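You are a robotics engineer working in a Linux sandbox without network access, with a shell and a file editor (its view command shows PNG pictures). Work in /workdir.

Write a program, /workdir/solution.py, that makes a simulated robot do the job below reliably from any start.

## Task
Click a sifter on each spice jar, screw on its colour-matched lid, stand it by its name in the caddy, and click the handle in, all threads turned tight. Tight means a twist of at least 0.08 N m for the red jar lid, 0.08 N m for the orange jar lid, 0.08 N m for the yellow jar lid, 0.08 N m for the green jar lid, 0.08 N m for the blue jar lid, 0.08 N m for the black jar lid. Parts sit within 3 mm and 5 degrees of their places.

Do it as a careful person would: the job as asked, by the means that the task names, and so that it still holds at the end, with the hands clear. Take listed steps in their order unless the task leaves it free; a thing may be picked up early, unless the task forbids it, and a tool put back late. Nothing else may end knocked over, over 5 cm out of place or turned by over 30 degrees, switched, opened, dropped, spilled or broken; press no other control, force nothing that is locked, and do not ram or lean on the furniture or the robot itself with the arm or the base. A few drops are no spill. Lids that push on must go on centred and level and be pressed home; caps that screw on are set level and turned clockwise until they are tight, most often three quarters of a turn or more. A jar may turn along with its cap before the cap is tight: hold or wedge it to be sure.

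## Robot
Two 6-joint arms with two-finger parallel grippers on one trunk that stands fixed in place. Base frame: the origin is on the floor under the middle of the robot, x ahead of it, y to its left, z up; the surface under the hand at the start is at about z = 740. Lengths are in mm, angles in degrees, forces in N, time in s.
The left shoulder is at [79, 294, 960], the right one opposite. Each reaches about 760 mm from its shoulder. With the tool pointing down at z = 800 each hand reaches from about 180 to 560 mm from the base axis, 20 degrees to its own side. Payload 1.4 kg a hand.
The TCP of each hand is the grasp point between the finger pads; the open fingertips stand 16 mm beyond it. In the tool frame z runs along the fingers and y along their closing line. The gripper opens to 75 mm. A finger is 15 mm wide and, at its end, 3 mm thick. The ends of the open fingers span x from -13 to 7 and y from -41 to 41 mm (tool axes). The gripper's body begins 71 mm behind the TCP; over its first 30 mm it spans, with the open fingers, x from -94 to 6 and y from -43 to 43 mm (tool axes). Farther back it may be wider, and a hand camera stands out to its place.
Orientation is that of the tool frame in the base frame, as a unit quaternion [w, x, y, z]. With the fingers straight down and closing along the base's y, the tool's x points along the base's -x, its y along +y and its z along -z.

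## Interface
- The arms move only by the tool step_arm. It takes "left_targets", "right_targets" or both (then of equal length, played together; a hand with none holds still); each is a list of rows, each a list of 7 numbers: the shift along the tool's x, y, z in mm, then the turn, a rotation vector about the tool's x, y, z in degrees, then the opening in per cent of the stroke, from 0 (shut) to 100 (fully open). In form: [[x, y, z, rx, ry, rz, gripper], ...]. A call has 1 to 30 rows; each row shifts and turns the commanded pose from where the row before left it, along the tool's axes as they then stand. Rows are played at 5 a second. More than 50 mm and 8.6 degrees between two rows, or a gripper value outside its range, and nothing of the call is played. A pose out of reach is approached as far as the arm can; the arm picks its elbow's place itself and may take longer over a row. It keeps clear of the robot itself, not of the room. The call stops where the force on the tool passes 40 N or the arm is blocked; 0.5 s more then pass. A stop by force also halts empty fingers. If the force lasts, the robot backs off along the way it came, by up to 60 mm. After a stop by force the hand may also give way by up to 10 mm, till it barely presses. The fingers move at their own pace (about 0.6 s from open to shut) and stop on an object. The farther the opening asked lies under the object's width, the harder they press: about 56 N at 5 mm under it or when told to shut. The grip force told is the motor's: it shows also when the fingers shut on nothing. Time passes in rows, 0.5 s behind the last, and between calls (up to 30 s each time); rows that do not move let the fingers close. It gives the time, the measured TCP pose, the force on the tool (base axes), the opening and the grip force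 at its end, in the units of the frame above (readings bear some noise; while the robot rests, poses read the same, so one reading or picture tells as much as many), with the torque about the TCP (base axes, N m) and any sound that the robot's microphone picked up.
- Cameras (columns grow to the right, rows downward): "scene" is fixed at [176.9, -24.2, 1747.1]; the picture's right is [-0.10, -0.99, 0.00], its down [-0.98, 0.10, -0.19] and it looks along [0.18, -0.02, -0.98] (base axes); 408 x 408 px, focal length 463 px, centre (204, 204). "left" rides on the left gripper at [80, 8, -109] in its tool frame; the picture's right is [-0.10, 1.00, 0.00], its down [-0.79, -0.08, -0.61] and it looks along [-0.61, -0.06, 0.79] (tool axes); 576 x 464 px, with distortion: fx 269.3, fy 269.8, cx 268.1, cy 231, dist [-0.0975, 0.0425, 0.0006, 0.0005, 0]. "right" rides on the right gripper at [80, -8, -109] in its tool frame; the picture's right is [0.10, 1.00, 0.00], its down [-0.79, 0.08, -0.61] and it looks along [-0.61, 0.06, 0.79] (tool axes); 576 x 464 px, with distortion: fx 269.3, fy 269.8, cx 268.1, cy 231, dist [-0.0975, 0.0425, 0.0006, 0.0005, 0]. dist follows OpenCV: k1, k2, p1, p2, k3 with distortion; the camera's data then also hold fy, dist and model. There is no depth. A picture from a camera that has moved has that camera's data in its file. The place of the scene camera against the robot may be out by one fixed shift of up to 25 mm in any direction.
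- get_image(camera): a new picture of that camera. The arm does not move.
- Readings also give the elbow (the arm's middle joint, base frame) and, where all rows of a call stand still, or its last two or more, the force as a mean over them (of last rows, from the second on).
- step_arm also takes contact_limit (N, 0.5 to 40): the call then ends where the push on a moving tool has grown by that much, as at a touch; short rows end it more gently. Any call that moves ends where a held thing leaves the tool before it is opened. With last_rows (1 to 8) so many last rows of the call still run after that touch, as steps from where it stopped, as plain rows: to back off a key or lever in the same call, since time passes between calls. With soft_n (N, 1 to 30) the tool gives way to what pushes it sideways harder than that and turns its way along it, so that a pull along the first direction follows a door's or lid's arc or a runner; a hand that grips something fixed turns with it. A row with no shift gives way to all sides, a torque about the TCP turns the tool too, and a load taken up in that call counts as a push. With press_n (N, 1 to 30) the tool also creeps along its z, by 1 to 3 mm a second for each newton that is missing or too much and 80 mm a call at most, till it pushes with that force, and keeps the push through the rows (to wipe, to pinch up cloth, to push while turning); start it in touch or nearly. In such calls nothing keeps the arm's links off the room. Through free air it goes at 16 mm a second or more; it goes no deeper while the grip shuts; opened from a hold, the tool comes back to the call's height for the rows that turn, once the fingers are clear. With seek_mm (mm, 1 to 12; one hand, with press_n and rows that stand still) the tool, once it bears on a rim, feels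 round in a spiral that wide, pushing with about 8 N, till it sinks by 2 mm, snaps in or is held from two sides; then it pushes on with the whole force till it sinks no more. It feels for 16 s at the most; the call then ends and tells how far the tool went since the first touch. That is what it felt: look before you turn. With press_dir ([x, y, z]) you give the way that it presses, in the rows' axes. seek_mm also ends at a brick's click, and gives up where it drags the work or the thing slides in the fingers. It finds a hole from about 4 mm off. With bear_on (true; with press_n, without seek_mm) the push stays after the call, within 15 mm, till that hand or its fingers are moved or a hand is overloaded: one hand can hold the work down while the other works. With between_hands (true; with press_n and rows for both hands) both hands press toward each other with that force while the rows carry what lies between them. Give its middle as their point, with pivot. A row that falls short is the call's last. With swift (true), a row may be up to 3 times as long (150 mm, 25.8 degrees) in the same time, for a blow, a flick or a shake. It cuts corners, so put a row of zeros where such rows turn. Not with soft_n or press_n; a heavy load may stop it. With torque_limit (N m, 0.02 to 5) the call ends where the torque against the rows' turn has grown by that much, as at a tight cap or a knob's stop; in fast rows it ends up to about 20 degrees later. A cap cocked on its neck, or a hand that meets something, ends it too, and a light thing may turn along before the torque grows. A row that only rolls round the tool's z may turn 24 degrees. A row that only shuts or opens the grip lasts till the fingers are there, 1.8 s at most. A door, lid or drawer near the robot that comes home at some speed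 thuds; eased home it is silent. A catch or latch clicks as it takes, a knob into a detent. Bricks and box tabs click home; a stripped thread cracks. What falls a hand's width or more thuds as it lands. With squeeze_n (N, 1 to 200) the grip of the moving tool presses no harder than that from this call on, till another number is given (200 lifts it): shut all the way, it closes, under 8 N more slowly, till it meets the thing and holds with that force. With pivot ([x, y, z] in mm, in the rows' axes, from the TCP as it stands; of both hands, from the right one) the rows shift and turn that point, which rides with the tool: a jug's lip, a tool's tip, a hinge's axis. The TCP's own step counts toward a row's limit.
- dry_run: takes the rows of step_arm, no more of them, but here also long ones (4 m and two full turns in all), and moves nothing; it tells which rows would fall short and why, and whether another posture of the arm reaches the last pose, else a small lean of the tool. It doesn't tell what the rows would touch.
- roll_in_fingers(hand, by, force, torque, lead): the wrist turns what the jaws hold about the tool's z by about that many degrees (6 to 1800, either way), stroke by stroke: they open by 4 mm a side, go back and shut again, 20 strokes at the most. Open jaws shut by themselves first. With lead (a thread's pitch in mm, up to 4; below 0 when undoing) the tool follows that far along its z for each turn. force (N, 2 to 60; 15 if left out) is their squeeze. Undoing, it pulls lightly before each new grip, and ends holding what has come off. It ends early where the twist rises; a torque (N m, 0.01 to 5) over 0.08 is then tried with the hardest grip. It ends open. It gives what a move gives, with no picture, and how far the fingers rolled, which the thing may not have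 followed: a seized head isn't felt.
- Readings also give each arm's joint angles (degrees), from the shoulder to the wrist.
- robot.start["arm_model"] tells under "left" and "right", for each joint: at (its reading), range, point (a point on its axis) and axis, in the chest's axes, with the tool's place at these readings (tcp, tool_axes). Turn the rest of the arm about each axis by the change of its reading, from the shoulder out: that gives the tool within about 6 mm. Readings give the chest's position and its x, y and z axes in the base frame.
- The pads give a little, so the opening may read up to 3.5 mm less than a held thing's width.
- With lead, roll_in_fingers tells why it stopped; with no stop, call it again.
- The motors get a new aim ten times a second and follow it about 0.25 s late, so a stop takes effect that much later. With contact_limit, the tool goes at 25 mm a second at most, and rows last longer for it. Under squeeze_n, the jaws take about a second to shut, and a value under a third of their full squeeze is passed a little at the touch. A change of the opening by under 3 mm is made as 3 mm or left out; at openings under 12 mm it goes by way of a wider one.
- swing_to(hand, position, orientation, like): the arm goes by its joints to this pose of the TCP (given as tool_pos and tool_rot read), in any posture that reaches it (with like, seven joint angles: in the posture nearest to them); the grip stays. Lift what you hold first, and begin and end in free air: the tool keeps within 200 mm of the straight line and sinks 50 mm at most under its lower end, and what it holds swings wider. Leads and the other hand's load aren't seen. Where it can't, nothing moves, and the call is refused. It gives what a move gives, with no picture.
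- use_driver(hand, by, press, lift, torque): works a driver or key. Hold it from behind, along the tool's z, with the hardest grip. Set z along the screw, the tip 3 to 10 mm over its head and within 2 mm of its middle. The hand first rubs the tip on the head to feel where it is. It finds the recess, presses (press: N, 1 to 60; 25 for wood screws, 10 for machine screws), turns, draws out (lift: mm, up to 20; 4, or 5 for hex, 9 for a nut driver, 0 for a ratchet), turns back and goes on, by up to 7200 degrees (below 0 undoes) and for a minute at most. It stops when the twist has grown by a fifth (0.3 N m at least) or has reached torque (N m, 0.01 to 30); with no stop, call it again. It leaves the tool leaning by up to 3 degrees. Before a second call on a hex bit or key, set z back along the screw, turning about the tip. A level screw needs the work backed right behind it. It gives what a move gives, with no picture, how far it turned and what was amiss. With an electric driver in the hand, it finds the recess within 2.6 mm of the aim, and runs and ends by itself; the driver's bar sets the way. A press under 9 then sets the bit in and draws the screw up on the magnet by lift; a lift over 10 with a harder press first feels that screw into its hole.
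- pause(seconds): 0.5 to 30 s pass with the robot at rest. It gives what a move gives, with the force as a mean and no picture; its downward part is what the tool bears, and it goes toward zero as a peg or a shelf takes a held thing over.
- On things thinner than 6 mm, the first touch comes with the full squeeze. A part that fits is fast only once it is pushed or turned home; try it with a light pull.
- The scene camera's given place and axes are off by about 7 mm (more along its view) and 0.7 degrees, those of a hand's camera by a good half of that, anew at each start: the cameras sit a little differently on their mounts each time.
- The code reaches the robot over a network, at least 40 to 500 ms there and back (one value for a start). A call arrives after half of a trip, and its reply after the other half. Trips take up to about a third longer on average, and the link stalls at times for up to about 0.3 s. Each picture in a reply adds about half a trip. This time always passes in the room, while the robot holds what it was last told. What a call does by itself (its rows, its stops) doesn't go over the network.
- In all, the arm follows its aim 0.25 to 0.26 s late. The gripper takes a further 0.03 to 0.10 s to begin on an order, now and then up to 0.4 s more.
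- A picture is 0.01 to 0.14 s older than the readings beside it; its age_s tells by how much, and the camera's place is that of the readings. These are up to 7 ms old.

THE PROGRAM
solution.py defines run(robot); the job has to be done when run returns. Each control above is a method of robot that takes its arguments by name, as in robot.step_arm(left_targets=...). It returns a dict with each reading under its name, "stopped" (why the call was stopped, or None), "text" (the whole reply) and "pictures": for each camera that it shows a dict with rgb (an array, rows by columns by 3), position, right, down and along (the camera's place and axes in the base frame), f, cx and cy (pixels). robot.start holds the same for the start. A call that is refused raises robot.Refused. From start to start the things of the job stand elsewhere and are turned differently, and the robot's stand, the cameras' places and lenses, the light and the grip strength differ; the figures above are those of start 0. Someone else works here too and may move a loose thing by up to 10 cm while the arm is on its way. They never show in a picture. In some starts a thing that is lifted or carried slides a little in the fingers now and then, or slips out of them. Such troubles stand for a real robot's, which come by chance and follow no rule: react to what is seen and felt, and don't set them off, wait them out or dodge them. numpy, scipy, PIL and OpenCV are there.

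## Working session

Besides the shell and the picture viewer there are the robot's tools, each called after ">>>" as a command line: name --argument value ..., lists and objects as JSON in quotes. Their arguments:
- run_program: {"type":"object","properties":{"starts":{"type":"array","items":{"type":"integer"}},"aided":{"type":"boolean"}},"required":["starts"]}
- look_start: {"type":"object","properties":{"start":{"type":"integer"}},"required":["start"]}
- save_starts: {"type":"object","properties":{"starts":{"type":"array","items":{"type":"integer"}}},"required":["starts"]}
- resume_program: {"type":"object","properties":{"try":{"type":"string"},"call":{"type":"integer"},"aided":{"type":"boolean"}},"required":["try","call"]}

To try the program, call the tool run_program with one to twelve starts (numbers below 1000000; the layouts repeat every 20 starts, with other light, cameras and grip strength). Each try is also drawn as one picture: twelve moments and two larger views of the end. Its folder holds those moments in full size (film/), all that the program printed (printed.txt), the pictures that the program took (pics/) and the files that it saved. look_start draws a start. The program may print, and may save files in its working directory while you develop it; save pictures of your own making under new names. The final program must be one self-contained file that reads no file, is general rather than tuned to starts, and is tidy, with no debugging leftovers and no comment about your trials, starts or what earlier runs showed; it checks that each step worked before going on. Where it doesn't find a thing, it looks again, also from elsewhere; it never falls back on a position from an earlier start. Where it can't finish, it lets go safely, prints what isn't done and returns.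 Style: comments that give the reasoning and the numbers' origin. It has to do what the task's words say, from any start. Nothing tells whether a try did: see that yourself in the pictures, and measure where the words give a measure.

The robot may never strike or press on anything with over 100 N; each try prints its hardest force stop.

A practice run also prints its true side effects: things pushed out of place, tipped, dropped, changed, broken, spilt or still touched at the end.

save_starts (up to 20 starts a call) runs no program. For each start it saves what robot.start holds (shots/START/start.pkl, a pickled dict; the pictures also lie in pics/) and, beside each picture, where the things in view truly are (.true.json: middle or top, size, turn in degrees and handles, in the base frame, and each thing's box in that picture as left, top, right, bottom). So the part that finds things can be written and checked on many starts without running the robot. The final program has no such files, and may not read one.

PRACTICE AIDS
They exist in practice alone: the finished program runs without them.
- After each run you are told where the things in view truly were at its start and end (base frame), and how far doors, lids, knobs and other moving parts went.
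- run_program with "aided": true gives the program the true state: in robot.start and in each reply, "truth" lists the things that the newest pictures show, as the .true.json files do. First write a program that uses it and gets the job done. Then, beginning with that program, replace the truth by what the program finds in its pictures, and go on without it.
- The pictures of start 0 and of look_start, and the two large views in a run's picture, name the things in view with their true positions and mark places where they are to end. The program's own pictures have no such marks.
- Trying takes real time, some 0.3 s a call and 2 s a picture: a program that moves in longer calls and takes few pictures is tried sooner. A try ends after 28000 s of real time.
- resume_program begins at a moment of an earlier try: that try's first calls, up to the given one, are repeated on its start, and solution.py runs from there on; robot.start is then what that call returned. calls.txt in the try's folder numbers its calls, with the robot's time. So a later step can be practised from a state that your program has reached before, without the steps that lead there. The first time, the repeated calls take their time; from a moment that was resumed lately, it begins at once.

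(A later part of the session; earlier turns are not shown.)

View /workdir/v/a.png

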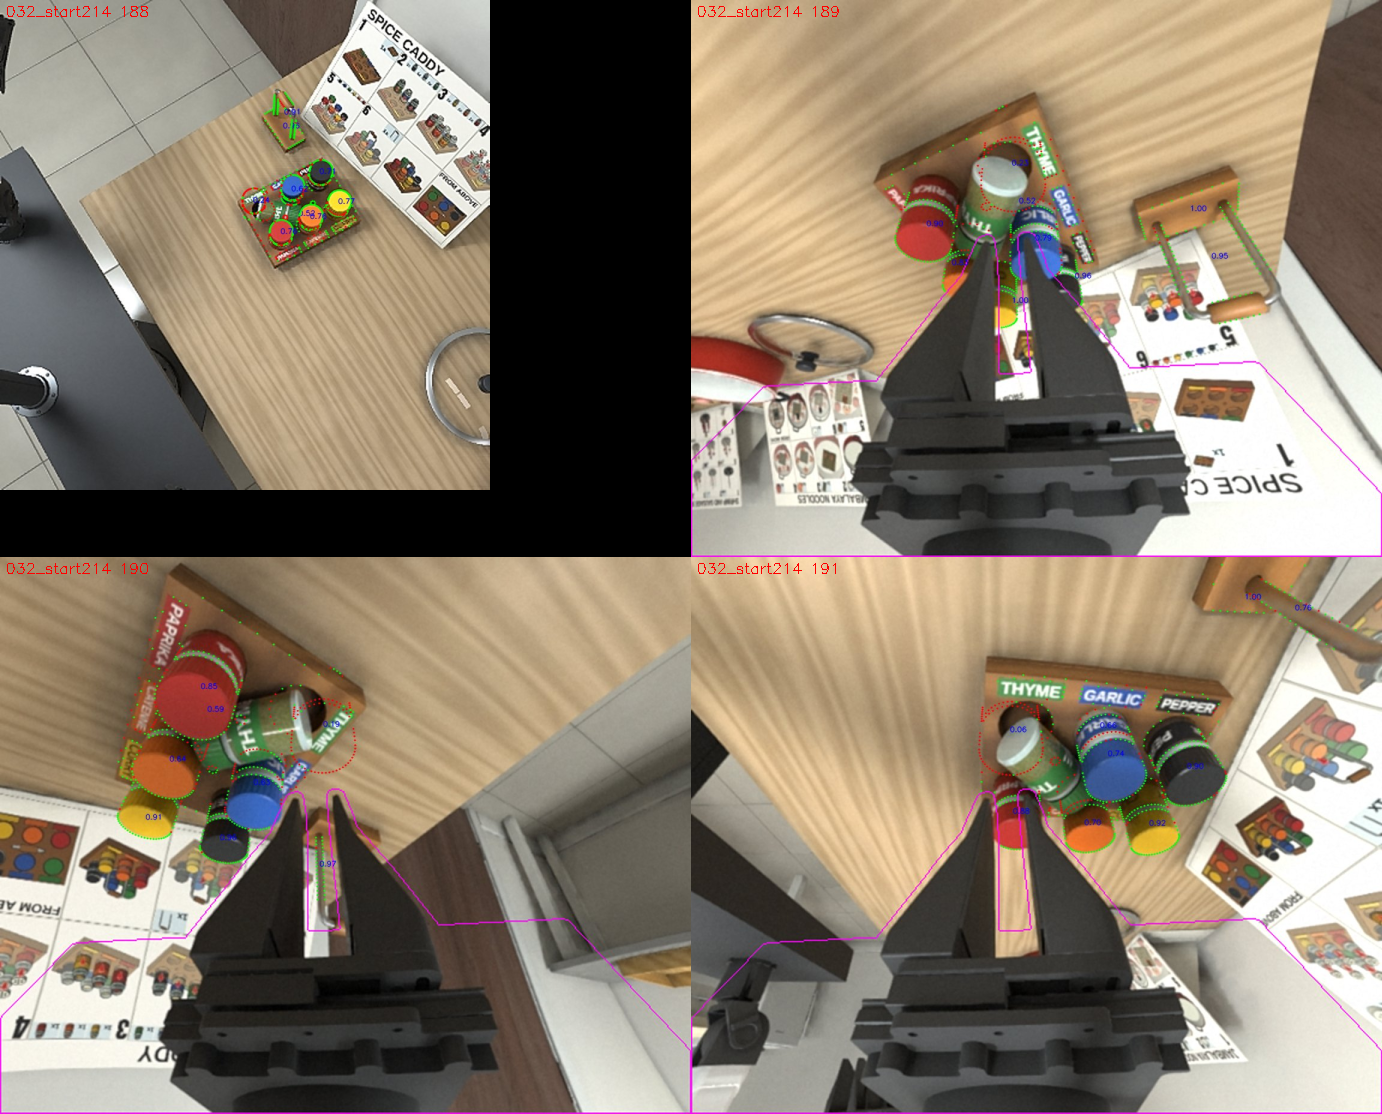

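```bash
cd /workdir && cat runs/0{20,21,27,28,32}_*/printed.txt | grep -c . ; for d in runs/0{20,21,27,32}_*; do grep -h "PRINT Setback" $d/log.txt | sed 's/.*Setback: //' ; done | sed -E 's/(red|orange|yellow|green|blue|black) //g; s/(left|right) //; s/[0-9]+/N/g' | sort | uniq -c | sort -rn | head -24; cat runs/028_*/printed.txt | sed -E 's/(red|orange|yellow|green|blue|black) //g; s/(left|right) //; s/[0-9]+/N/g' | sort | uniq -c | sort -rn; grep -h -B3 "held thing\|left the\|slipped out" runs/0{20,21,27,32}_*/log.txt | grep -E "pick|insert|set_down" | sed -E 's/^\[[0-9|]+\] //' | cut -c1-30 | awk '{print $1,($3=="sifter"?$3:$4)}' | sort | uniq -c
```

```text
364
     74 practice drop.
     63 the jar isn't to be seen in its place.
     58 the sifter isn't to be seen in its place.
     35 the handle doesn't lie in the fingers as it should.
     32 the arm stopped short: out of reach.
     27 the jar is gone from its place, and may be in the way.
     17 the arm stopped in row N (right hand): the held thing left the tool.
     13 the arm didn't get to where it was sent.
     12 the jar keeps landing on the rim of the caddy.
     10 the jar has been moved.
      9 the jar doesn't lie in the fingers as it should.
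      6 the stand isn't to be seen in its place.
      6 the arm stopped short: stopped in row N (right hand): the force on the tool passed its limit at N N (the readings are from after the stop); the commanded pose is now the measuone.
      5 the arm stopped short: stopped in row N (left hand): the force on the tool passed its limit at N N (the readings are from after the stop); the commanded pose is now the measuone.
      4 the handle keeps landing on the rim of the stand.
      4 the caddy isn't to be seen in its place.
      3 the sifter keeps landing on the rim of the jar.
      3 the handle isn't to be seen in its place.
      3 the arm stopped short: stopped in row N (right hand): the held thing left the tool; the commanded pose is now the measuone.
      3 the arm stopped short: stopped in row N (right hand): the arm was blocked; the commanded pose is now the measuone.
      3 the arm stopped short: stopped in row N (right hand): the arm was blocked (hand on something outside); the commanded pose is now the measuone.
      3 the arm stopped in row N (left hand): the held thing left the tool.
      3 out of the arm's reach.
      2 the lid isn't to be seen in its place.
     11 The job is done.
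      4 Setback: the arm stopped in row N (right hand): the held thing left the tool.
      3 Setback: the jar isn't to be seen in its place.
      2 Setback: the sifter has been moved.
      2 Setback: the arm didn't get to where it was sent.
      1 The jar can't be found.
      1 Setback: the lid has been moved.
      1 Setback: the arm stopped in row N (right hand): the force on the tool passed its limit at N N (the readings are from after the stop).
      1 Setback: the arm stopped in row N (right hand): the arm was blocked.
      1 Setback: the arm stopped in row N (left hand): the held thing left the tool.
      1 Not done: the jar lacks its sifter, tight lid, place in the caddy; the handle isn't clicked in.
     12 insert 30.0
      2 set_down 264.
      1 set_down 288.
      1 set_down 348.
      1 set_down 360.
      1 set_down 372.
      1 set_down 384.
      1 set_down 396.
      1 set_down 432.
      1 set_down 468.
      1 set_down 60.
```

```bash
cd /workdir && cat solution.py && ls && wc -l src/*.py
```

```text
import sys; sys.path.insert(0,'/workdir'); import trial, x2
def run(robot): trial.run(robot, x2.drops)
__pycache__
aim.py
an1.py
an10.py
an11.py
an12.py
an2.py
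an3.py
an4.py
an5.py
an6.py
an7.py
an8.py
an9.py
cl.py
col.py
dev.py
devlib.py
e1.py
e2.py
e3.py
e4.py
e5.py
e6.py
e7.py
e_fin.py
ed.py
exp.py
fd.py
fh.py
fh2.py
fh3.py
fing.pkl
fing.py
fing2.py
ins.py
jl.py
kin0.py
lay.py
layouts.pkl
layouts0.pkl
lg.sh
lidcol.pkl
oor.py
p1.py
p2.py
p3.py
parts.py
pics
pl.py
raw.py
res.py
res2.py
res3.py
rm.py
rp.py
runs
rv.py
sb.sh
sh.py
shots
sim.py
simall.sh
solution.py
solution_028.py
src
src_bak_027
src_bak_028
src_bak_0600
src_bak_0820
src_bak_1100
src_bak_1140
src_bak_1500
start0
stuck.py
t1.py
t10.py
t11.py
t12.py
t13.py
t14.py
t15.py
t16.py
t17.py
t18.py
t19.py
t2.py
t20.py
t21.py
t22.py
t23.py
t24.py
t25.py
t26.py
t27.py
t28.py
t29.py
t3.py
t30.py
t31.py
t32.py
t33.py
t34.py
t35.py
t36.py
t37.py
t38.py
t39.py
t4.py
t40.py
t41.py
t42.py
t5.py
t50.py
t51.py
t52.py
t53.py
t54.py
t55.py
t6.py
t7.py
t8.py
t9.py
tab.py
tl.py
tri.py
trial.py
v
vis0.py
wrapper_solution.py
x1.py
x2.py
   220 src/a_geom.py
   175 src/b_belief.py
   299 src/c_arm.py
   388 src/d_measure.py
   145 src/e_find.py
   344 src/f_room.py
   308 src/g_plan.py
   610 src/h_job.py
  2489 total
```

```bash
cd /workdir && cat src/g_plan.py
```

```text
# --------------------------------------------------------------------------
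# Planning: which arm holds a thing how, and by which way it goes
# --------------------------------------------------------------------------

PITCHES = (0, 10, 20, 28, 35, 40, 45, 50, -12)      # forward for reach, back to lift the camera over the plate
# For a fallen jar, pitches go by its axis. At these, the hand clears the table both when the jar lies
# and when it stands; at the others it can only be laid elsewhere.
RIGHTING = (50, 55, 60, -40, -45, -50)
LAYING = (*range(70, 141, 10), *range(-70, -131, -10))
SLACK = 3.5                             # degrees kept from any joint's limit when planning
SPARE = 15.0                            # the fingers open this much wider than what they take
TURN_OPENING = 62.0
CROSSING = TABLE + CAPPED_H + 25        # hand and load travel over the jars, in case one has been moved
HANDLE_SEATS = [frame(UP * HANDLE_FLOOR, [0, 0, turn]) for turn in (0, 180)]    # it fits either way round
NOWHERE = np.array([5000.0, 0.0, TABLE])

Attempt = collections.namedtuple("Attempt", "kind arm pose")


def width_of(thing):
    return 2 * {"sifter": SIFTER_R, "lid": LID_R, "jar": LID_R, "handle": GRIP_R}[thing.kind]


def bite_height(thing, pitch):
    if thing.kind == "sifter":
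        # As deep as the fingertips' lower corner allows, with 1.4 mm left over the table.
        return 1.4 + 8.1 * np.cos(np.radians(pitch)) + 5.4 * abs(np.sin(np.radians(pitch)))
    if thing.kind == "lid":
        return 13.0 + max(pitch, 0) / 25
    return CAPPED_H - 10 if thing.fast else 48.0       # an open jar by its body, above its weight


def headroom(thing, pitch=0):
    """How far the hand has to rise to be well clear of a thing that it has let go."""
    return 32 + (LID_R if thing.fallen else height_of(thing) - bite_height(thing, pitch))


def grasp(thing, base, heading, pitch):
    """The tool's pose that holds a round thing whose underside is at base."""
    grip = pointing(UP * bite_height(thing, pitch), heading, pitch) @ frame(-BITE)
    return shifted(frame(turn=thing.pose()[:3, :3]) @ FALLEN @ grip if thing.fallen else grip, base)


def comfort(arm, pose, hull, obstacles, robot_parts=None):
    """How good a pose is to work in, with 35 mm of straight lift from it; None if it won't do.
    For a hard push, give the robot's parts: the controller keeps even the aim clear of them."""
    free = min(arm.slack_at(pose), arm.slack_at(raised(pose, 35)))
    clear = obstacles.clearance(pose, hull) if free >= SLACK else -1
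    if clear < 0 or robot_parts and robot_parts.distances(carry(arm.pushing_aim(pose, 30), hull)).min() < 5:
        return None
    return min(free, 14) / 14 + min(clear, 10) / 6 - abs(arm.chain.polar(pose)[3]) / 250


def headings(arm, base):
    return bearing(base - arm.chain.foot) + np.arange(-110, 111, 10)


def headings_from_above(pitch):
    """Round a fallen jar's axis; more than 16 degrees off, the lower finger would meet the table."""
    return 180 * (pitch < 0) + np.arange(-16, 17, 8)


class Planner(Room):
    def holds(self, thing, base, grips=None, onto=None):
        """For each grip (arm, pitch) that can hold the thing at base, or press it onto a jar there: its merit
        and best heading. A round thing may be taken at one heading and set down at another, but at one pitch."""
        obstacles, robot_parts = self.obstacles(thing, onto), onto and self.obstacles(*self.things)
        hull, found = hand_points(width_of(thing) + SPARE), {}
        pitches = RIGHTING + LAYING if thing.fallen else PITCHES
        for arm, pitch in itertools.product(self.arms, pitches) if grips is None else grips:
            if apart(base, arm.chain.foot) > 540 + 4 * abs(pitch):
                continue
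            options = []
            for heading in headings_from_above(pitch) if thing.fallen else headings(arm, base):
                pose = grasp(thing, base, heading, pitch)
                merit = comfort(arm, pose, hull, obstacles, robot_parts)
                if merit is not None:
                    options.append((merit - abs(pitch) / 90 - self.mishaps(thing, arm, pose), heading))
            if options:
                found[arm, pitch] = max(options)
        return found

    def mishaps(self, thing, arm, pose):
        """What has gone wrong in a pose speaks against it, and against those within 40 mm and degrees."""
        return sum(0.7 for failed in self.failed if (failed.kind, failed.arm) == (thing.kind, arm)
                   and np.linalg.norm(twist(failed.pose, pose)) < 40)

    def turning_range(self, arm, jar, base):
        """The widest run of headings through which the upright hand can turn a lid on this jar.
        Where this arm's work has failed three times, the jar had better go elsewhere."""
        if sum(failed.arm is arm and apart(failed.pose, base) < 30 for failed in self.failed) >= 3:
            return None
        lid, hull = self.lid_of(jar), hand_points(TURN_OPENING)
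        obstacles, robot_parts = self.obstacles(jar), self.obstacles(*self.things)
        best, run = [], []
        for heading in headings(arm, base)[1:-1]:
            pose = grasp(lid, base + UP * (CAPPED_H - LID_H), heading, 0)
            run = run + [heading] if comfort(arm, pose, hull, obstacles, robot_parts) is not None else []
            best = max(best, run, key=len)
        return (best[0], best[-1]) if len(best) > 12 else None

    def spots(self, thing, gap):
        """Free places for a thing, every 12 mm, and how far each is from the nearest other thing."""
        places = GRID[::4, ::4][self.bare[::4, ::4]]
        gaps = np.min([gap_to(t, places) for t in self.known if t is not thing and t.holder is None], 0)
        gaps -= width_of(thing) / 2
        return np.c_[places, np.full(len(places), TABLE)][gaps > gap], gaps[gaps > gap]

    @contextlib.contextmanager
    def supposing(self, thing, place, yaw=None):
        """Plan as if a thing stood at place, or, with a yaw, lay there."""
        before = thing.rough, thing.holder, thing.fallen
        thing.rough = nudged(frame(place, [0, 0, yaw or 0]), -self.belief.mean[thing.index])
        thing.holder, thing.fallen = None, yaw is not None
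        yield
        thing.rough, thing.holder, thing.fallen = before

    def loose(self):
        return [t for t in self.known if t.holder is None and not t.fallen and t.kind in ("sifter", "lid", "jar")]

    def ease(self, thing, grips):
        """How well a thing can be taken where it stands; a jar's lid also needs room to be turned."""
        merit = max([-1.5] + [merit for merit, _ in self.holds(thing, thing.at, grips).values()])
        if thing.kind == "jar":
            return merit / 3 + 3 * (thing.fast or self.turnable(thing))
        return merit

    def turnable(self, jar):
        return any(self.turning_range(arm, jar, jar.at) for arm in self.arms)

    def best_spot(self, thing, gap, liking, judge):
        """The free place that judge rates best and that least hinders the work on its neighbours,
        out of the likeliest hundred that lie apart."""
        unhindered = {}

        def hindrance(place):
            total = 0.0
            for other in self.loose():
                # The hand stands out 115 mm from what it holds.
                if other is not thing and apart(other.at, place) < 115 + 2 * LID_R:
                    if other not in unhindered:
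                        with self.supposing(thing, NOWHERE):
                            grips = foremost(self.holds(other, other.at))
                            unhindered[other] = grips, self.ease(other, grips)
                    with self.supposing(thing, place):
                        total += unhindered[other][1] - self.ease(other, unhindered[other][0])
            return total

        places, gaps = self.spots(thing, gap)
        likings = np.minimum(gaps, 50) / 40 + liking(places)
        tried, found, harmless = [], [], 0
        for i in np.argsort(-likings):
            if harmless == 5 or len(tried) == 100:
                break
            if all(apart(places[i], other) > 25 for other in tried):
                tried.append(places[i])
                merit = judge(places[i])
                if merit is not None:
                    harm = hindrance(places[i])
                    found.append((merit + likings[i] - 2 * harm, i))
                    harmless += harm < 0.7
        return places[max(found)[1]] if found else None

    def halfway(self, thing, here, there):
        """A place to which a thing can be taken with a grip of here, to go on with one of there."""
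        def judge(place):
            middle = self.holds(thing, place, dict.fromkeys(foremost(here) + foremost(there)))
            legs = shared(here, middle), shared(middle, there)
            return None if None in legs else legs[0][0] + legs[1][0]

        def liking(places):
            beyond = [np.min([np.maximum(distances(places, arm.chain.foot) - 400 - 4 * pitch, 0)
                              for arm, pitch in foremost(grips)], 0) for grips in (here, there)]
            return -sum(beyond) / 60 - np.maximum(290 - places[:, 0], 0) / 60 - distances(places, thing.at) / 800

        return self.best_spot(thing, 12, liking, judge) if here and there else None

    def bench(self, jar, here):
        """A place to which a jar can be taken and at which a lid can be turned on it, best by the
        arm that can also fetch that lid."""
        lid = self.lid_of(jar)
        fetchers = [arm for arm in self.arms if lid in self.known and self.holds(lid, lid.at, [(arm, 0)])]
        others = [other for other in self.jars if other is not jar and other in self.known]

        def judge(place):
            ranges = {arm: self.turning_range(arm, jar, place) for arm in self.arms}
            merits = [(span[1] - span[0]) / 100 + (arm in fetchers) for arm, span in ranges.items() if span]
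            leg = merits and shared(here, self.holds(jar, place, list(here)))
            return leg[0] + max(merits) if leg else None

        def liking(places):
            beyond = {arm: np.maximum(distances(places, arm.chain.foot) - 410, 0) / 25 for arm in self.arms}
            crowding = sum(np.maximum(95 - distances(places, other.at), 0) for other in others) / 15
            return (np.max([(arm in fetchers) / 2 - beyond[arm] for arm in self.arms], 0) - crowding
                    - np.maximum(265 - places[:, 0], 0) / 25 - distances(places, jar.at) / 500)

        return self.best_spot(jar, 22, liking, judge) if here else None

    def bed(self, jar, here):
        """How to lay a fallen jar so that it can be stood up: the grip, and the tool's pose at the new place."""
        def best_lie(place):
            options = []
            for yaw in range(0, 360, 30):
                with self.supposing(jar, place, yaw):
                    leg = shared(here, self.holds(jar, place, foremost(here)))
                    onward = leg and self.holds(jar, place, itertools.product(self.arms, RIGHTING))
                    if onward:
                        merit, arm, pitch, taking, laying = leg
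                        options.append((merit + max(onward.values())[0] + len(onward) / 6,
                                        arm, pitch, taking, grasp(jar, place, laying, pitch)))
            return max(options, key=lambda option: option[0], default=[None])

        def liking(places):
            return -distances(places, jar.at) / 400 - np.abs(places[:, 0] - 380) / 150

        place = self.best_spot(jar, 40, liking, lambda place: best_lie(place)[0]) if here else None
        return None if place is None else best_lie(place)[1:]

    def handle_grasps(self, arm):
        """Ways for this arm to take the handle where it is and hold it in the caddy, either way round:
        merit, the tool's pose in the handle's frame, and the handle's in the caddy's. The bar is round,
        so the fingers may come from any side as long as they close across it."""
        handle, found = self.handle, []
        hull, obstacles, source = hand_points(width_of(handle) + 2 * SPARE), self.obstacles(handle), handle.pose()
        seats = [handle.rough] if handle.holder is self.caddy else HANDLE_SEATS
        for azimuth, tilt, sign in itertools.product(range(0, 360, 8), range(0, 61, 6), (1, -1)):
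            fingers = level(azimuth, np.sin(np.radians(tilt))) - UP * np.cos(np.radians(tilt))
            across = sign * np.cross([1, 0, 0], fingers) / np.hypot(*fingers[1:])
            grip = frame(UP * GRIP_Z, np.c_[np.cross(across, fingers), across, fingers]) @ frame(-BITE)
            taking = comfort(arm, source @ grip, hull, obstacles)
            for seat in seats if taking is not None else ():
                pose = self.caddy.pose() @ seat @ grip
                setting = comfort(arm, pose, hull, obstacles)
                if setting is None or handle.holder is self.stand and arm.slack_at(raised(pose, CAPPED_H + 15)) < SLACK:
                    continue
                # The camera should have both legs' ends well in its picture, and the soft wrist
                # should bear little of the push (its lever in m).
                ends = carry(inverse(grip @ arm.camera_mount), [[-LEG_X, 0, 0], [LEG_X, 0, 0]])
                outside = np.maximum(np.abs(ends[:, :2] / ends[:, 2:]) - [0.8, 0.7], 0).max()
                lever = np.abs(arm.chain.torques(arm.chain.solve(pose), UP, self.caddy.at)[3:]).max()
                merit = (taking + setting - tilt / 100 - 4 * outside * (handle.holder is self.stand) - 20 * lever
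                         - self.mishaps(handle, arm, source @ grip) - self.mishaps(handle, arm, pose))
                found.append((merit, grip, seat))
        return found

    def viewpoints(self, place):
        """Poses, from three sides, in which a hand's camera has a place in view ahead of the fingers."""
        obstacles = self.obstacles()
        arms = sorted(self.arms, key=lambda arm: apart(place, arm.chain.foot))
        for aside in (0, 60, -60):
            for arm, pitch in itertools.product(arms, (0, 15, 30, 45)):
                heading = bearing(place[:2] - arm.chain.foot[:2]) + aside
                pose = self.lookout(arm, pointing([*place[:2], TABLE + 40], heading, pitch) @ frame(UP * -150))
                if arm.slack_at(pose) >= SLACK and obstacles.clearance(pose, hull_of(arm)) > 10:
                    yield arm, pose
                    break

    def lookout(self, arm, pose):
        """The pose drawn back along the fingers till all is over the jars' height, and moved out till the
        plate hides nothing below it; the pose itself if that takes under 20 mm or can't be done."""
        hull, obstacles = hull_of(arm), self.obstacles()
        back = max(CROSSING + 5 - carry(pose, hull)[:, 2].min(), 0) / -pose[2, 2]
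        view, below = pose @ frame(UP * -back), np.array([pose[0, 3] - 20, pose[1, 3], TABLE])
        while behind_plate((view @ arm.camera_mount)[:3, 3], below) and view[0, 3] < 290:
            view = shifted(view, [10, 0, 0])
        for rise in range(0, 100, 20) if np.linalg.norm(twist(pose, view)) > 20 else ():
            higher = arm.reachable(raised(view, rise))
            if higher is not None and obstacles.clearance(higher, hull) > 7:
                return higher
        return pose

    def route(self, arm, goal):
        """Poses to goal: up, across and down; lower than CROSSING only where the arm can't go so high."""
        start, hull, obstacles = arm.pose(), hull_of(arm), self.obstacles()
        ends = np.array([arm.chain.polar(start), arm.chain.polar(goal)])

        def leg(first, last):
            way = twist(arm.chain.unpolar(first), arm.chain.unpolar(last))
            rows = max(np.linalg.norm(way[:3]) / (28 if arm.held else 36),
                       np.abs(last - first + [0, 0, 0, last[1] - first[1], 0, 0])[[1, 3, 4, 5]].max() / 6.5)
            return [arm.reachable(arm.chain.unpolar(first + (last - first) * share))
                    for share in eased(rows)] if rows > 0.05 else []

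        lowest = CROSSING - min((hull @ pose[2, :3]).min() for pose in (start, goal))
        for height in [*np.arange(lowest, 1070, 20), *np.arange(lowest - 20, TABLE, -20)]:
            tops = ends.copy()
            tops[:, 2] = np.maximum(tops[:, 2], height)
            across = leg(*tops)
            if all(pose is not None and obstacles.clearance(pose, hull) > 7 for pose in across):
                poses = leg(ends[0], tops[0]) + across + leg(tops[1], ends[1])
                if all(pose is not None for pose in poses):
                    return poses
        raise Setback(f"no clear way for the {arm.hand} arm")


def foremost(grips):
    """The two best grips of each arm."""
    ranked = sorted(grips, key=lambda grip: -grips[grip][0])
    return [grip for hand in SIDE for grip in [g for g in ranked if g[0].hand == hand][:2]]


def shared(here, there):
    """The best grip that serves at both places: merit, arm, pitch and the two headings."""
    options = [(here[grip][0] + there[grip][0], *grip, here[grip][1], there[grip][1])
               for grip in here if grip in there]
    return max(options, key=lambda option: option[0], default=None)
```

```bash
cd /workdir && sed -n 1,330p src/h_job.py
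```

```text
# --------------------------------------------------------------------------
# Skills
# --------------------------------------------------------------------------

SQUEEZE = {"sifter": 45, "lid": 56, "jar": 56, "handle": 56}        # N; the pads pass on 0.8 of it as a push
WEIGHT = {"sifter": 0.0, "lid": 0.1, "jar": 1.2, "handle": 0.6}     # N, by how far each pulls the hand down
PULSE = np.array([0.3, 0.55, 0.8, 1, 1, 1, 0.7, 0.4, 0.15, 0])      # a push, row by row
TIGHT = 0.09        # N m over the free running twist; 0.08 are asked for


class Hands(Planner):
    def park(self, arm):
        """Out to the side, where it is clear of the other arm and of the scene camera's view."""
        if not arm.parked:
            side = SIDE[arm.hand]
            arm.glide(self.route(arm, pointing([200, 480 * side, 1000], 50 * side)))
            arm.parked = True

    def travel(self, arm, goal):
        self.park(arm.other)
        arm.parked = False
        arm.glide(self.route(arm, goal))

    def overview(self, earlier=None):
        for arm in self.arms:
            self.park(arm)
        view = self.view_from_above()
        if earlier:
            view.patch(earlier)
        return self.look_from_above(view)

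    def expect(self, arm, thing, may_be_hidden=False):
        """Look, and make sure that this thing, and what the hand holds, are where they should be."""
        if arm.held and not arm.still_holds():
            raise Setback(f"the {arm.held} slipped out")
        before = thing.at
        survey = self.look(arm)
        if arm.held and not survey.sees(arm.held):
            raise Setback(f"the {arm.held} doesn't lie in the fingers as it should")
        if thing in self.missed or not (may_be_hidden or survey.sees(thing)):
            self.missed.add(thing)
            raise Setback(f"the {thing} isn't to be seen in its place")
        if apart(thing.at, before) > 12:
            raise Setback(f"the {thing} has been moved")

    def approach(self, arm, thing, goal, offset):
        """Stop at offset from the pose that goal gives, with a look before the way down: the thing
        that the hand is going to, or one near it, may have been moved in the meantime."""
        self.attempt = Attempt((arm.held or thing).kind, arm, goal())
        hover = shifted(goal(), offset)
        lookout = self.lookout(arm, hover)
        self.travel(arm, lookout)
        self.expect(arm, thing)
        self.check_room(arm, thing, goal())
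        if lookout is not hover:
            self.travel(arm, shifted(goal(), offset))
            self.expect(arm, thing, may_be_hidden=True)
            self.check_room(arm, thing, goal())

    def check_room(self, arm, thing, pose):
        for other in self.missed:
            if apart(other.at, pose) < 200:
                raise Setback(f"the {other} is gone from its place, and may be in the way")
        if self.obstacles(thing).clearance(pose, hand_points(max(arm.width, arm.opening * STROKE / 100))) < -4:
            raise Setback(f"something is in the way of the {arm.hand} hand")

    def aimed(self, arm, base, heading):
        """The tool's pose, at this heading, that has the held thing upright with its underside at base."""
        local = arm.held.local()
        axis = local[:3, 2]
        pose = pointing([0, 0, 0], heading, np.degrees(np.arctan2(-axis[0], -axis[2])))
        pose = frame(turn=np.degrees(np.cross(pose[:3, :3] @ axis, UP))) @ pose
        return shifted(pose, base - (pose @ local)[:3, 3])

    def clasp(self, arm, thing):
        """Shut the fingers on a thing and note how it lies between them."""
        arm.grip(0, squeeze_n=SQUEEZE[thing.kind])
        arm.send([], rest=2)
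        if abs(arm.width - (width_of(thing) - 1.5)) > 3:      # the pads give by 1.5 mm
            raise Setback(f"the fingers shut to {arm.width:.0f} mm on the {thing}")
        local = inverse(arm.pose()) @ thing.pose() @ (FALLEN if thing.fallen else np.eye(4))
        # The pads centre it and square it up.
        if thing is self.handle:
            axis, bite = local[:3, 0], UP * GRIP_Z
        else:
            axis, bite = local[:3, 2], UP * bite_height(thing, 0)
        centred = carry(local, bite) * [1, 0, 1]
        local = frame(turn=rot(np.degrees(np.cross(axis, axis * [1, 0, 1]))) @ local[:3, :3])
        thing.put(shifted(local, centred - carry(local, bite)), [0.6, 0.3, 0.6, 0.1, 0.1, 0.1], arm)
        thing.may_turn([0, 1, 0], BITE, 0.4)
        thing.may_turn(local[:3, 0], BITE, 1.3 if thing is self.handle else 0.3)
        arm.take(thing, WEIGHT[thing.kind])
        arm.fumbles = 0

    def close_in(self, arm, thing, goal, offset, opening):
        """Put the open fingers round a thing, in the pose that goal gives."""
        arm.open_to(opening)
        self.approach(arm, thing, goal, offset)
        arm.slide(goal(), mm=9)
        arm.settle(goal(), BITE, 1.0, tries=2)

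    def pick(self, arm, thing, pitch, heading):
        self.close_in(arm, thing, lambda: grasp(thing, thing.at, heading, pitch),
                      UP * headroom(thing, pitch), width_of(thing) + SPARE)
        self.clasp(arm, thing)

    def let_go(self, arm, rise=42.0, spare=SPARE):
        """Open and leave: straight up, or back along the fingers from the handle's bar."""
        way, spare = (-arm.pose()[:3, 2], 2 * SPARE) if arm.held is self.handle else (UP, spare)
        with contextlib.suppress(Setback):
            arm.ease_off(arm.pose())
        arm.take(None, 0.0)
        arm.grip(arm.width + spare)
        away = arm.reachable(shifted(arm.pose(), way * rise))
        if away is not None:
            arm.slide(away, mm=12)

    def set_down(self, arm, place, heading):
        thing = arm.held
        self.approach(arm, thing, lambda: self.aimed(arm, place, heading), UP * 18)
        if any(gap_to(t, place) < width_of(thing) / 2 + 4 for t in self.known if t.holder is None):
            raise Setback(f"the place for setting the {thing} down is taken")
        arm.slide(self.aimed(arm, place - UP * 2, heading), mm=3)
        thing.stand(*thing.at[:2])
        self.let_go(arm, headroom(thing))
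        self.expect(arm, thing, may_be_hidden=True)

    def shift(self, thing, place, here):
        with self.supposing(thing, place):
            _, arm, pitch, taking, setting = shared(here, self.holds(thing, place, list(here)))
        self.pick(arm, thing, pitch, taking)
        self.set_down(arm, place, setting)

    def lay_down(self, arm, pose):
        """Let go in a pose that has the load on the table, from where it may roll or topple."""
        self.travel(arm, raised(pose, 18))
        arm.slide(raised(pose, -1), mm=3)
        self.note_fall(arm.held)
        self.let_go(arm, 55)

    def lay_anew(self, jar, arm, pitch, taking, pose):
        self.pick(arm, jar, pitch, taking)
        self.lay_down(arm, pose)

    def insert(self, arm, goal, seat, mouth, depth):
        """Lower the held thing into or over something. goal gives the tool's pose for a height of
        its underside; it has gone in once it sinks from mouth to depth under a light push."""
        push, within = (4.0, 2.0) if seat.kind == "jar" else (8.0, 3.0)     # N and mm; the rim is 7 mm up or more
        arm.heard = ""
        for attempt in range(12):
            if attempt % 4 == 0:
                self.approach(arm, seat, lambda: goal(depth), UP * (mouth + 20 - depth))
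            point = arm.held.local()[:3, 3]
            arm.slide(goal(mouth + 4), mm=5)
            self.expect(arm, seat, may_be_hidden=True)
            # If it keeps landing on the rim, the picture misleads: feel round it in a widening spiral.
            aside = level(137.5 * attempt, (1.2 if arm.held is self.handle else 0.8) * np.sqrt(max(attempt - 1, 0)))
            if arm.settle(shifted(goal(mouth + 3), aside), point, 0.6, tries=4) > 2.5:
                continue
            if arm.held is self.handle:     # only a tap at first: a hard landing would roll it between the pads
                arm.steer(shifted(goal(mouth - 9), aside), point, mm=1.5, rest=2)
                if arm.miss(goal(mouth - 9), point)[2] > 5.5:
                    continue
            arm.steer(shifted(goal(depth), aside), point, mm=1.5)
            if arm.miss(goal(depth), point)[2] < max(mouth - depth - 7, 7):
                arm.bear([goal(depth)] * 2, [push / 2, push], point, rest=1)
                if arm.miss(goal(depth), point)[2] < within + attempt / 6:
                    return
                arm.take(arm.held, WEIGHT[arm.held.kind])
            self.belief.loosen(seat.index, Thing.ON_TABLE * 0.7)        # the touch may have shifted it
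        raise Setback(f"the {arm.held} keeps landing on the rim of the {seat}")

    def press_home(self, arm, pose, forces):
        """Push harder and harder until something clicks. Each push rises and falls within one call,
        since the controller takes a hand that stays far short of its aim for blocked."""
        for force in forces:
            if not arm.has_clicked():
                with contextlib.suppress(Setback):
                    arm.bear([pose] * len(PULSE), force * PULSE, arm.held.local()[:3, 3])
        return arm.has_clicked()

    def click_sifter(self, sifter, jar, arm, pitch, taking, setting):
        def goal(height):
            return self.aimed(arm, jar.at + UP * height, setting)

        self.pick(arm, sifter, pitch, taking)
        self.insert(arm, goal, jar, JAR_H, SIFTER_RESTS)
        if not self.press_home(arm, goal(SIFTED_H - SIFTER_H), (22, 27, 32)):      # it takes about 18 N
            raise Setback(f"the sifter didn't click on the {jar}")
        self.sifters.remove(sifter)
        jar.top = "sifter"
        self.belief.loosen(jar.index, Thing.ON_TABLE)
        self.let_go(arm, 35)
        self.expect(arm, jar)

    def put_lid_on(self, jar, arm, taking, span):
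        def goal(height):
            return self.aimed(arm, jar.at + UP * height, span[1])

        self.pick(arm, self.lid_of(jar), 0, taking)
        self.insert(arm, goal, jar, SIFTED_H, LID_RESTS)
        self.lids.remove(arm.held)
        jar.top = "lid"
        self.turn_lid(arm, jar, span)

    def lid_grasp(self, jar, heading):
        return grasp(self.lid_of(jar), jar.at + UP * lid_height(jar.turned), heading, 0)

    def clasp_lid(self, arm, jar):
        self.lid_of(jar).put(frame(jar.at + UP * lid_height(jar.turned)), np.zeros(6))
        self.clasp(arm, self.lid_of(jar))

    def tighten(self, jar, arm, span):
        """Go on with a lid whose turning was broken off."""
        self.close_in(arm, jar, lambda: self.lid_grasp(jar, span[1]), UP * 42, TURN_OPENING)
        self.clasp_lid(arm, jar)
        self.turn_lid(arm, jar, span)

    def turn_lid(self, arm, jar, span):
        """Turn clockwise, in strokes, until the lid is on its seat and the twist has twice in a row been TIGHT
        over what it is while the lid runs free. The hand bears down on the lid, which holds the jar by its friction
        on the table, with 4 to 7 mN m a newton: at 26 N, the jar turns along only once the lid is tight, and
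        before its thread can strip."""
        lid, heading, free, twists = arm.held, span[1], [], []
        self.belief.loosen(jar.index, Thing.ON_TABLE)
        # The controller takes a hand that stays 115 mm short of its aim for blocked.
        hardest = 95 * 30 / np.linalg.norm(twist(arm.pose(), arm.pushing_aim(arm.pose(), 30))[:3])
        while not jar.fast:
            if heading < span[0] + 12:
                arm.ease_off(self.aimed(arm, lid.at, heading))
                self.wind_back(arm, jar, span)
                heading = span[1]
            running = jar.turned < 385      # the twist rises over the last 40 degrees before the seat
            step = min(67 if running else 20, heading - span[0])
            force = 10 if running else min(26 if jar.turned < 560 else 31, hardest)
            shares = np.linspace(0, 1, int(step / 7) + 3)[1:]
            poses = [self.aimed(arm, jar.at + UP * lid_height(jar.turned + turn), heading - turn)
                     for turn in step * shares]
            arm.bear(poses, np.interp(shares, [0, 0.6], [-arm.lift, force]), lid.local()[:3, 3], rest=2)
            if not arm.still_holds():
                raise Setback(f"the fingers slipped off the {lid}")
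            heading, jar.turned = heading - step, jar.turned + step
            (free if running else twists).append(arm.twist)
            if running and apart(lid.at, jar.at) > 7:
                raise Setback(f"the {jar} leans under the hand")
            if not running and apart(lid.at, jar.at) > 4:       # a jar that turns along also wanders
                jar.stand(*lid.at[:2])
            jar.fast = jar.turned > 450 and len(twists) > 1 and min(twists[-2:]) - np.median(free or [0.03]) > TIGHT
            if jar.turned > 900 and not jar.fast:       # twice the thread's length: turning on gains nothing
                self.doubts.append(f"the {lid} may not be tight, as its twist read only {max(twists):.2f} N m")
                jar.fast = True
        arm.ease_off(self.aimed(arm, lid.at, heading))
        jar.stand(*lid.at[:2])
        self.let_go(arm)
        self.expect(arm, jar)

    def wind_back(self, arm, jar, span):
        arm.take(None, 0.0)
        arm.grip(TURN_OPENING)
        start = attitude(arm.pose())[0]
        sweep = (span[1] - start) % 360
        arm.glide([self.lid_grasp(jar, start + sweep * share) for share in eased(sweep / 7)])
        arm.settle(self.lid_grasp(jar, span[1]), BITE, 1.0, tries=2)
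        self.clasp_lid(arm, jar)

    def stand_in_well(self, jar, arm, pitch, taking, setting):
        def goal(height):
            return self.aimed(arm, self.well(jar, height), setting)

        self.pick(arm, jar, pitch, taking)
        self.insert(arm, goal, self.caddy, CADDY_SIZE[2], WELL_FLOOR)
        jar.put(frame([*WELLS[jar.colour], WELL_FLOOR]), [0.5, 0.5, 0.5, 1, 1, 0.01], self.caddy)
        self.belief.loosen(self.caddy.index, Thing.ON_TABLE * 0.5)
        self.let_go(arm, spare=11)      # the next jar's lid is 20 mm away
        self.expect(arm, jar)

    def handle_pose(self, holder, seat, height):
        """The tool's pose that has the handle over this seat of its holder, its legs' ends at height."""
        return holder.pose() @ frame(UP * height, seat[:3, :3]) @ inverse(self.handle.local())

    def fit_handle(self, arm, grip, seat):
        handle, in_stand = self.handle, self.handle.holder is self.stand
        self.close_in(arm, handle, lambda: handle.pose() @ grip, -45 * (handle.pose() @ grip)[:3, 2],
                      width_of(handle) + 2 * SPARE)
        self.clasp(arm, handle)
        arm.heard = ""
        if in_stand:
            arm.slide(raised(arm.pose(), STAND_SIZE[2] + 12), mm=5)
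            self.insert_handle(arm, seat)
        self.click_handle(arm, seat)

    def insert_handle(self, arm, seat):
        self.insert(arm, lambda z: self.handle_pose(self.caddy, seat, z), self.caddy, CADDY_SIZE[2], HANDLE_RESTS)

    def click_handle(self, arm, seat):
        handle, home = self.handle, self.handle_pose(self.caddy, seat, HANDLE_FLOOR)
        handle.fast = self.press_home(arm, home, (20, 26, 32))      # it takes about 15 N
        handle.put(seat, [0.3, 0.3, 3, 0.5, 0.3, 0.3], self.caddy)
        self.let_go(arm)
        self.expect(arm, handle)
        if not handle.fast:
            raise Setback("the handle didn't click in")

    def unload(self, arm):
        """Free a hand after a setback: its load goes onto a free place nearby."""
        thing = arm.held
        arm.fumbles += 1
        if arm.fumbles > 4:
            self.lay_aside(arm)
        elif thing is self.handle:
            self.unload_handle(arm)
        else:
            pitch = attitude(self.aimed(arm, thing.at, 0))[1]
            here = {(arm, pitch): (0, 0)}
            place = self.halfway(thing, here, here)
            if place is None:
                raise Setback(f"there is no room to set the {thing} down")
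            self.set_down(arm, place, self.holds(thing, place, here)[arm, pitch][1])

    def unload_handle(self, arm):
        """The stand's holes are no easier to hit than the caddy's, so the caddy gets two more tries."""
        hull, obstacles = hand_points(width_of(self.handle) + 2 * SPARE), self.obstacles()
        for seat in HANDLE_SEATS if arm.fumbles <= 2 and self.caddy_is_filled() else ():
            if comfort(arm, self.handle_pose(self.caddy, seat, HANDLE_FLOOR), hull, obstacles) is not None:
                self.insert_handle(arm, seat)
                self.click_handle(arm, seat)
                return
        seat = max(HANDLE_SEATS, key=lambda seat: arm.slack_at(self.handle_pose(self.stand, seat, STAND_FLOOR)))
```

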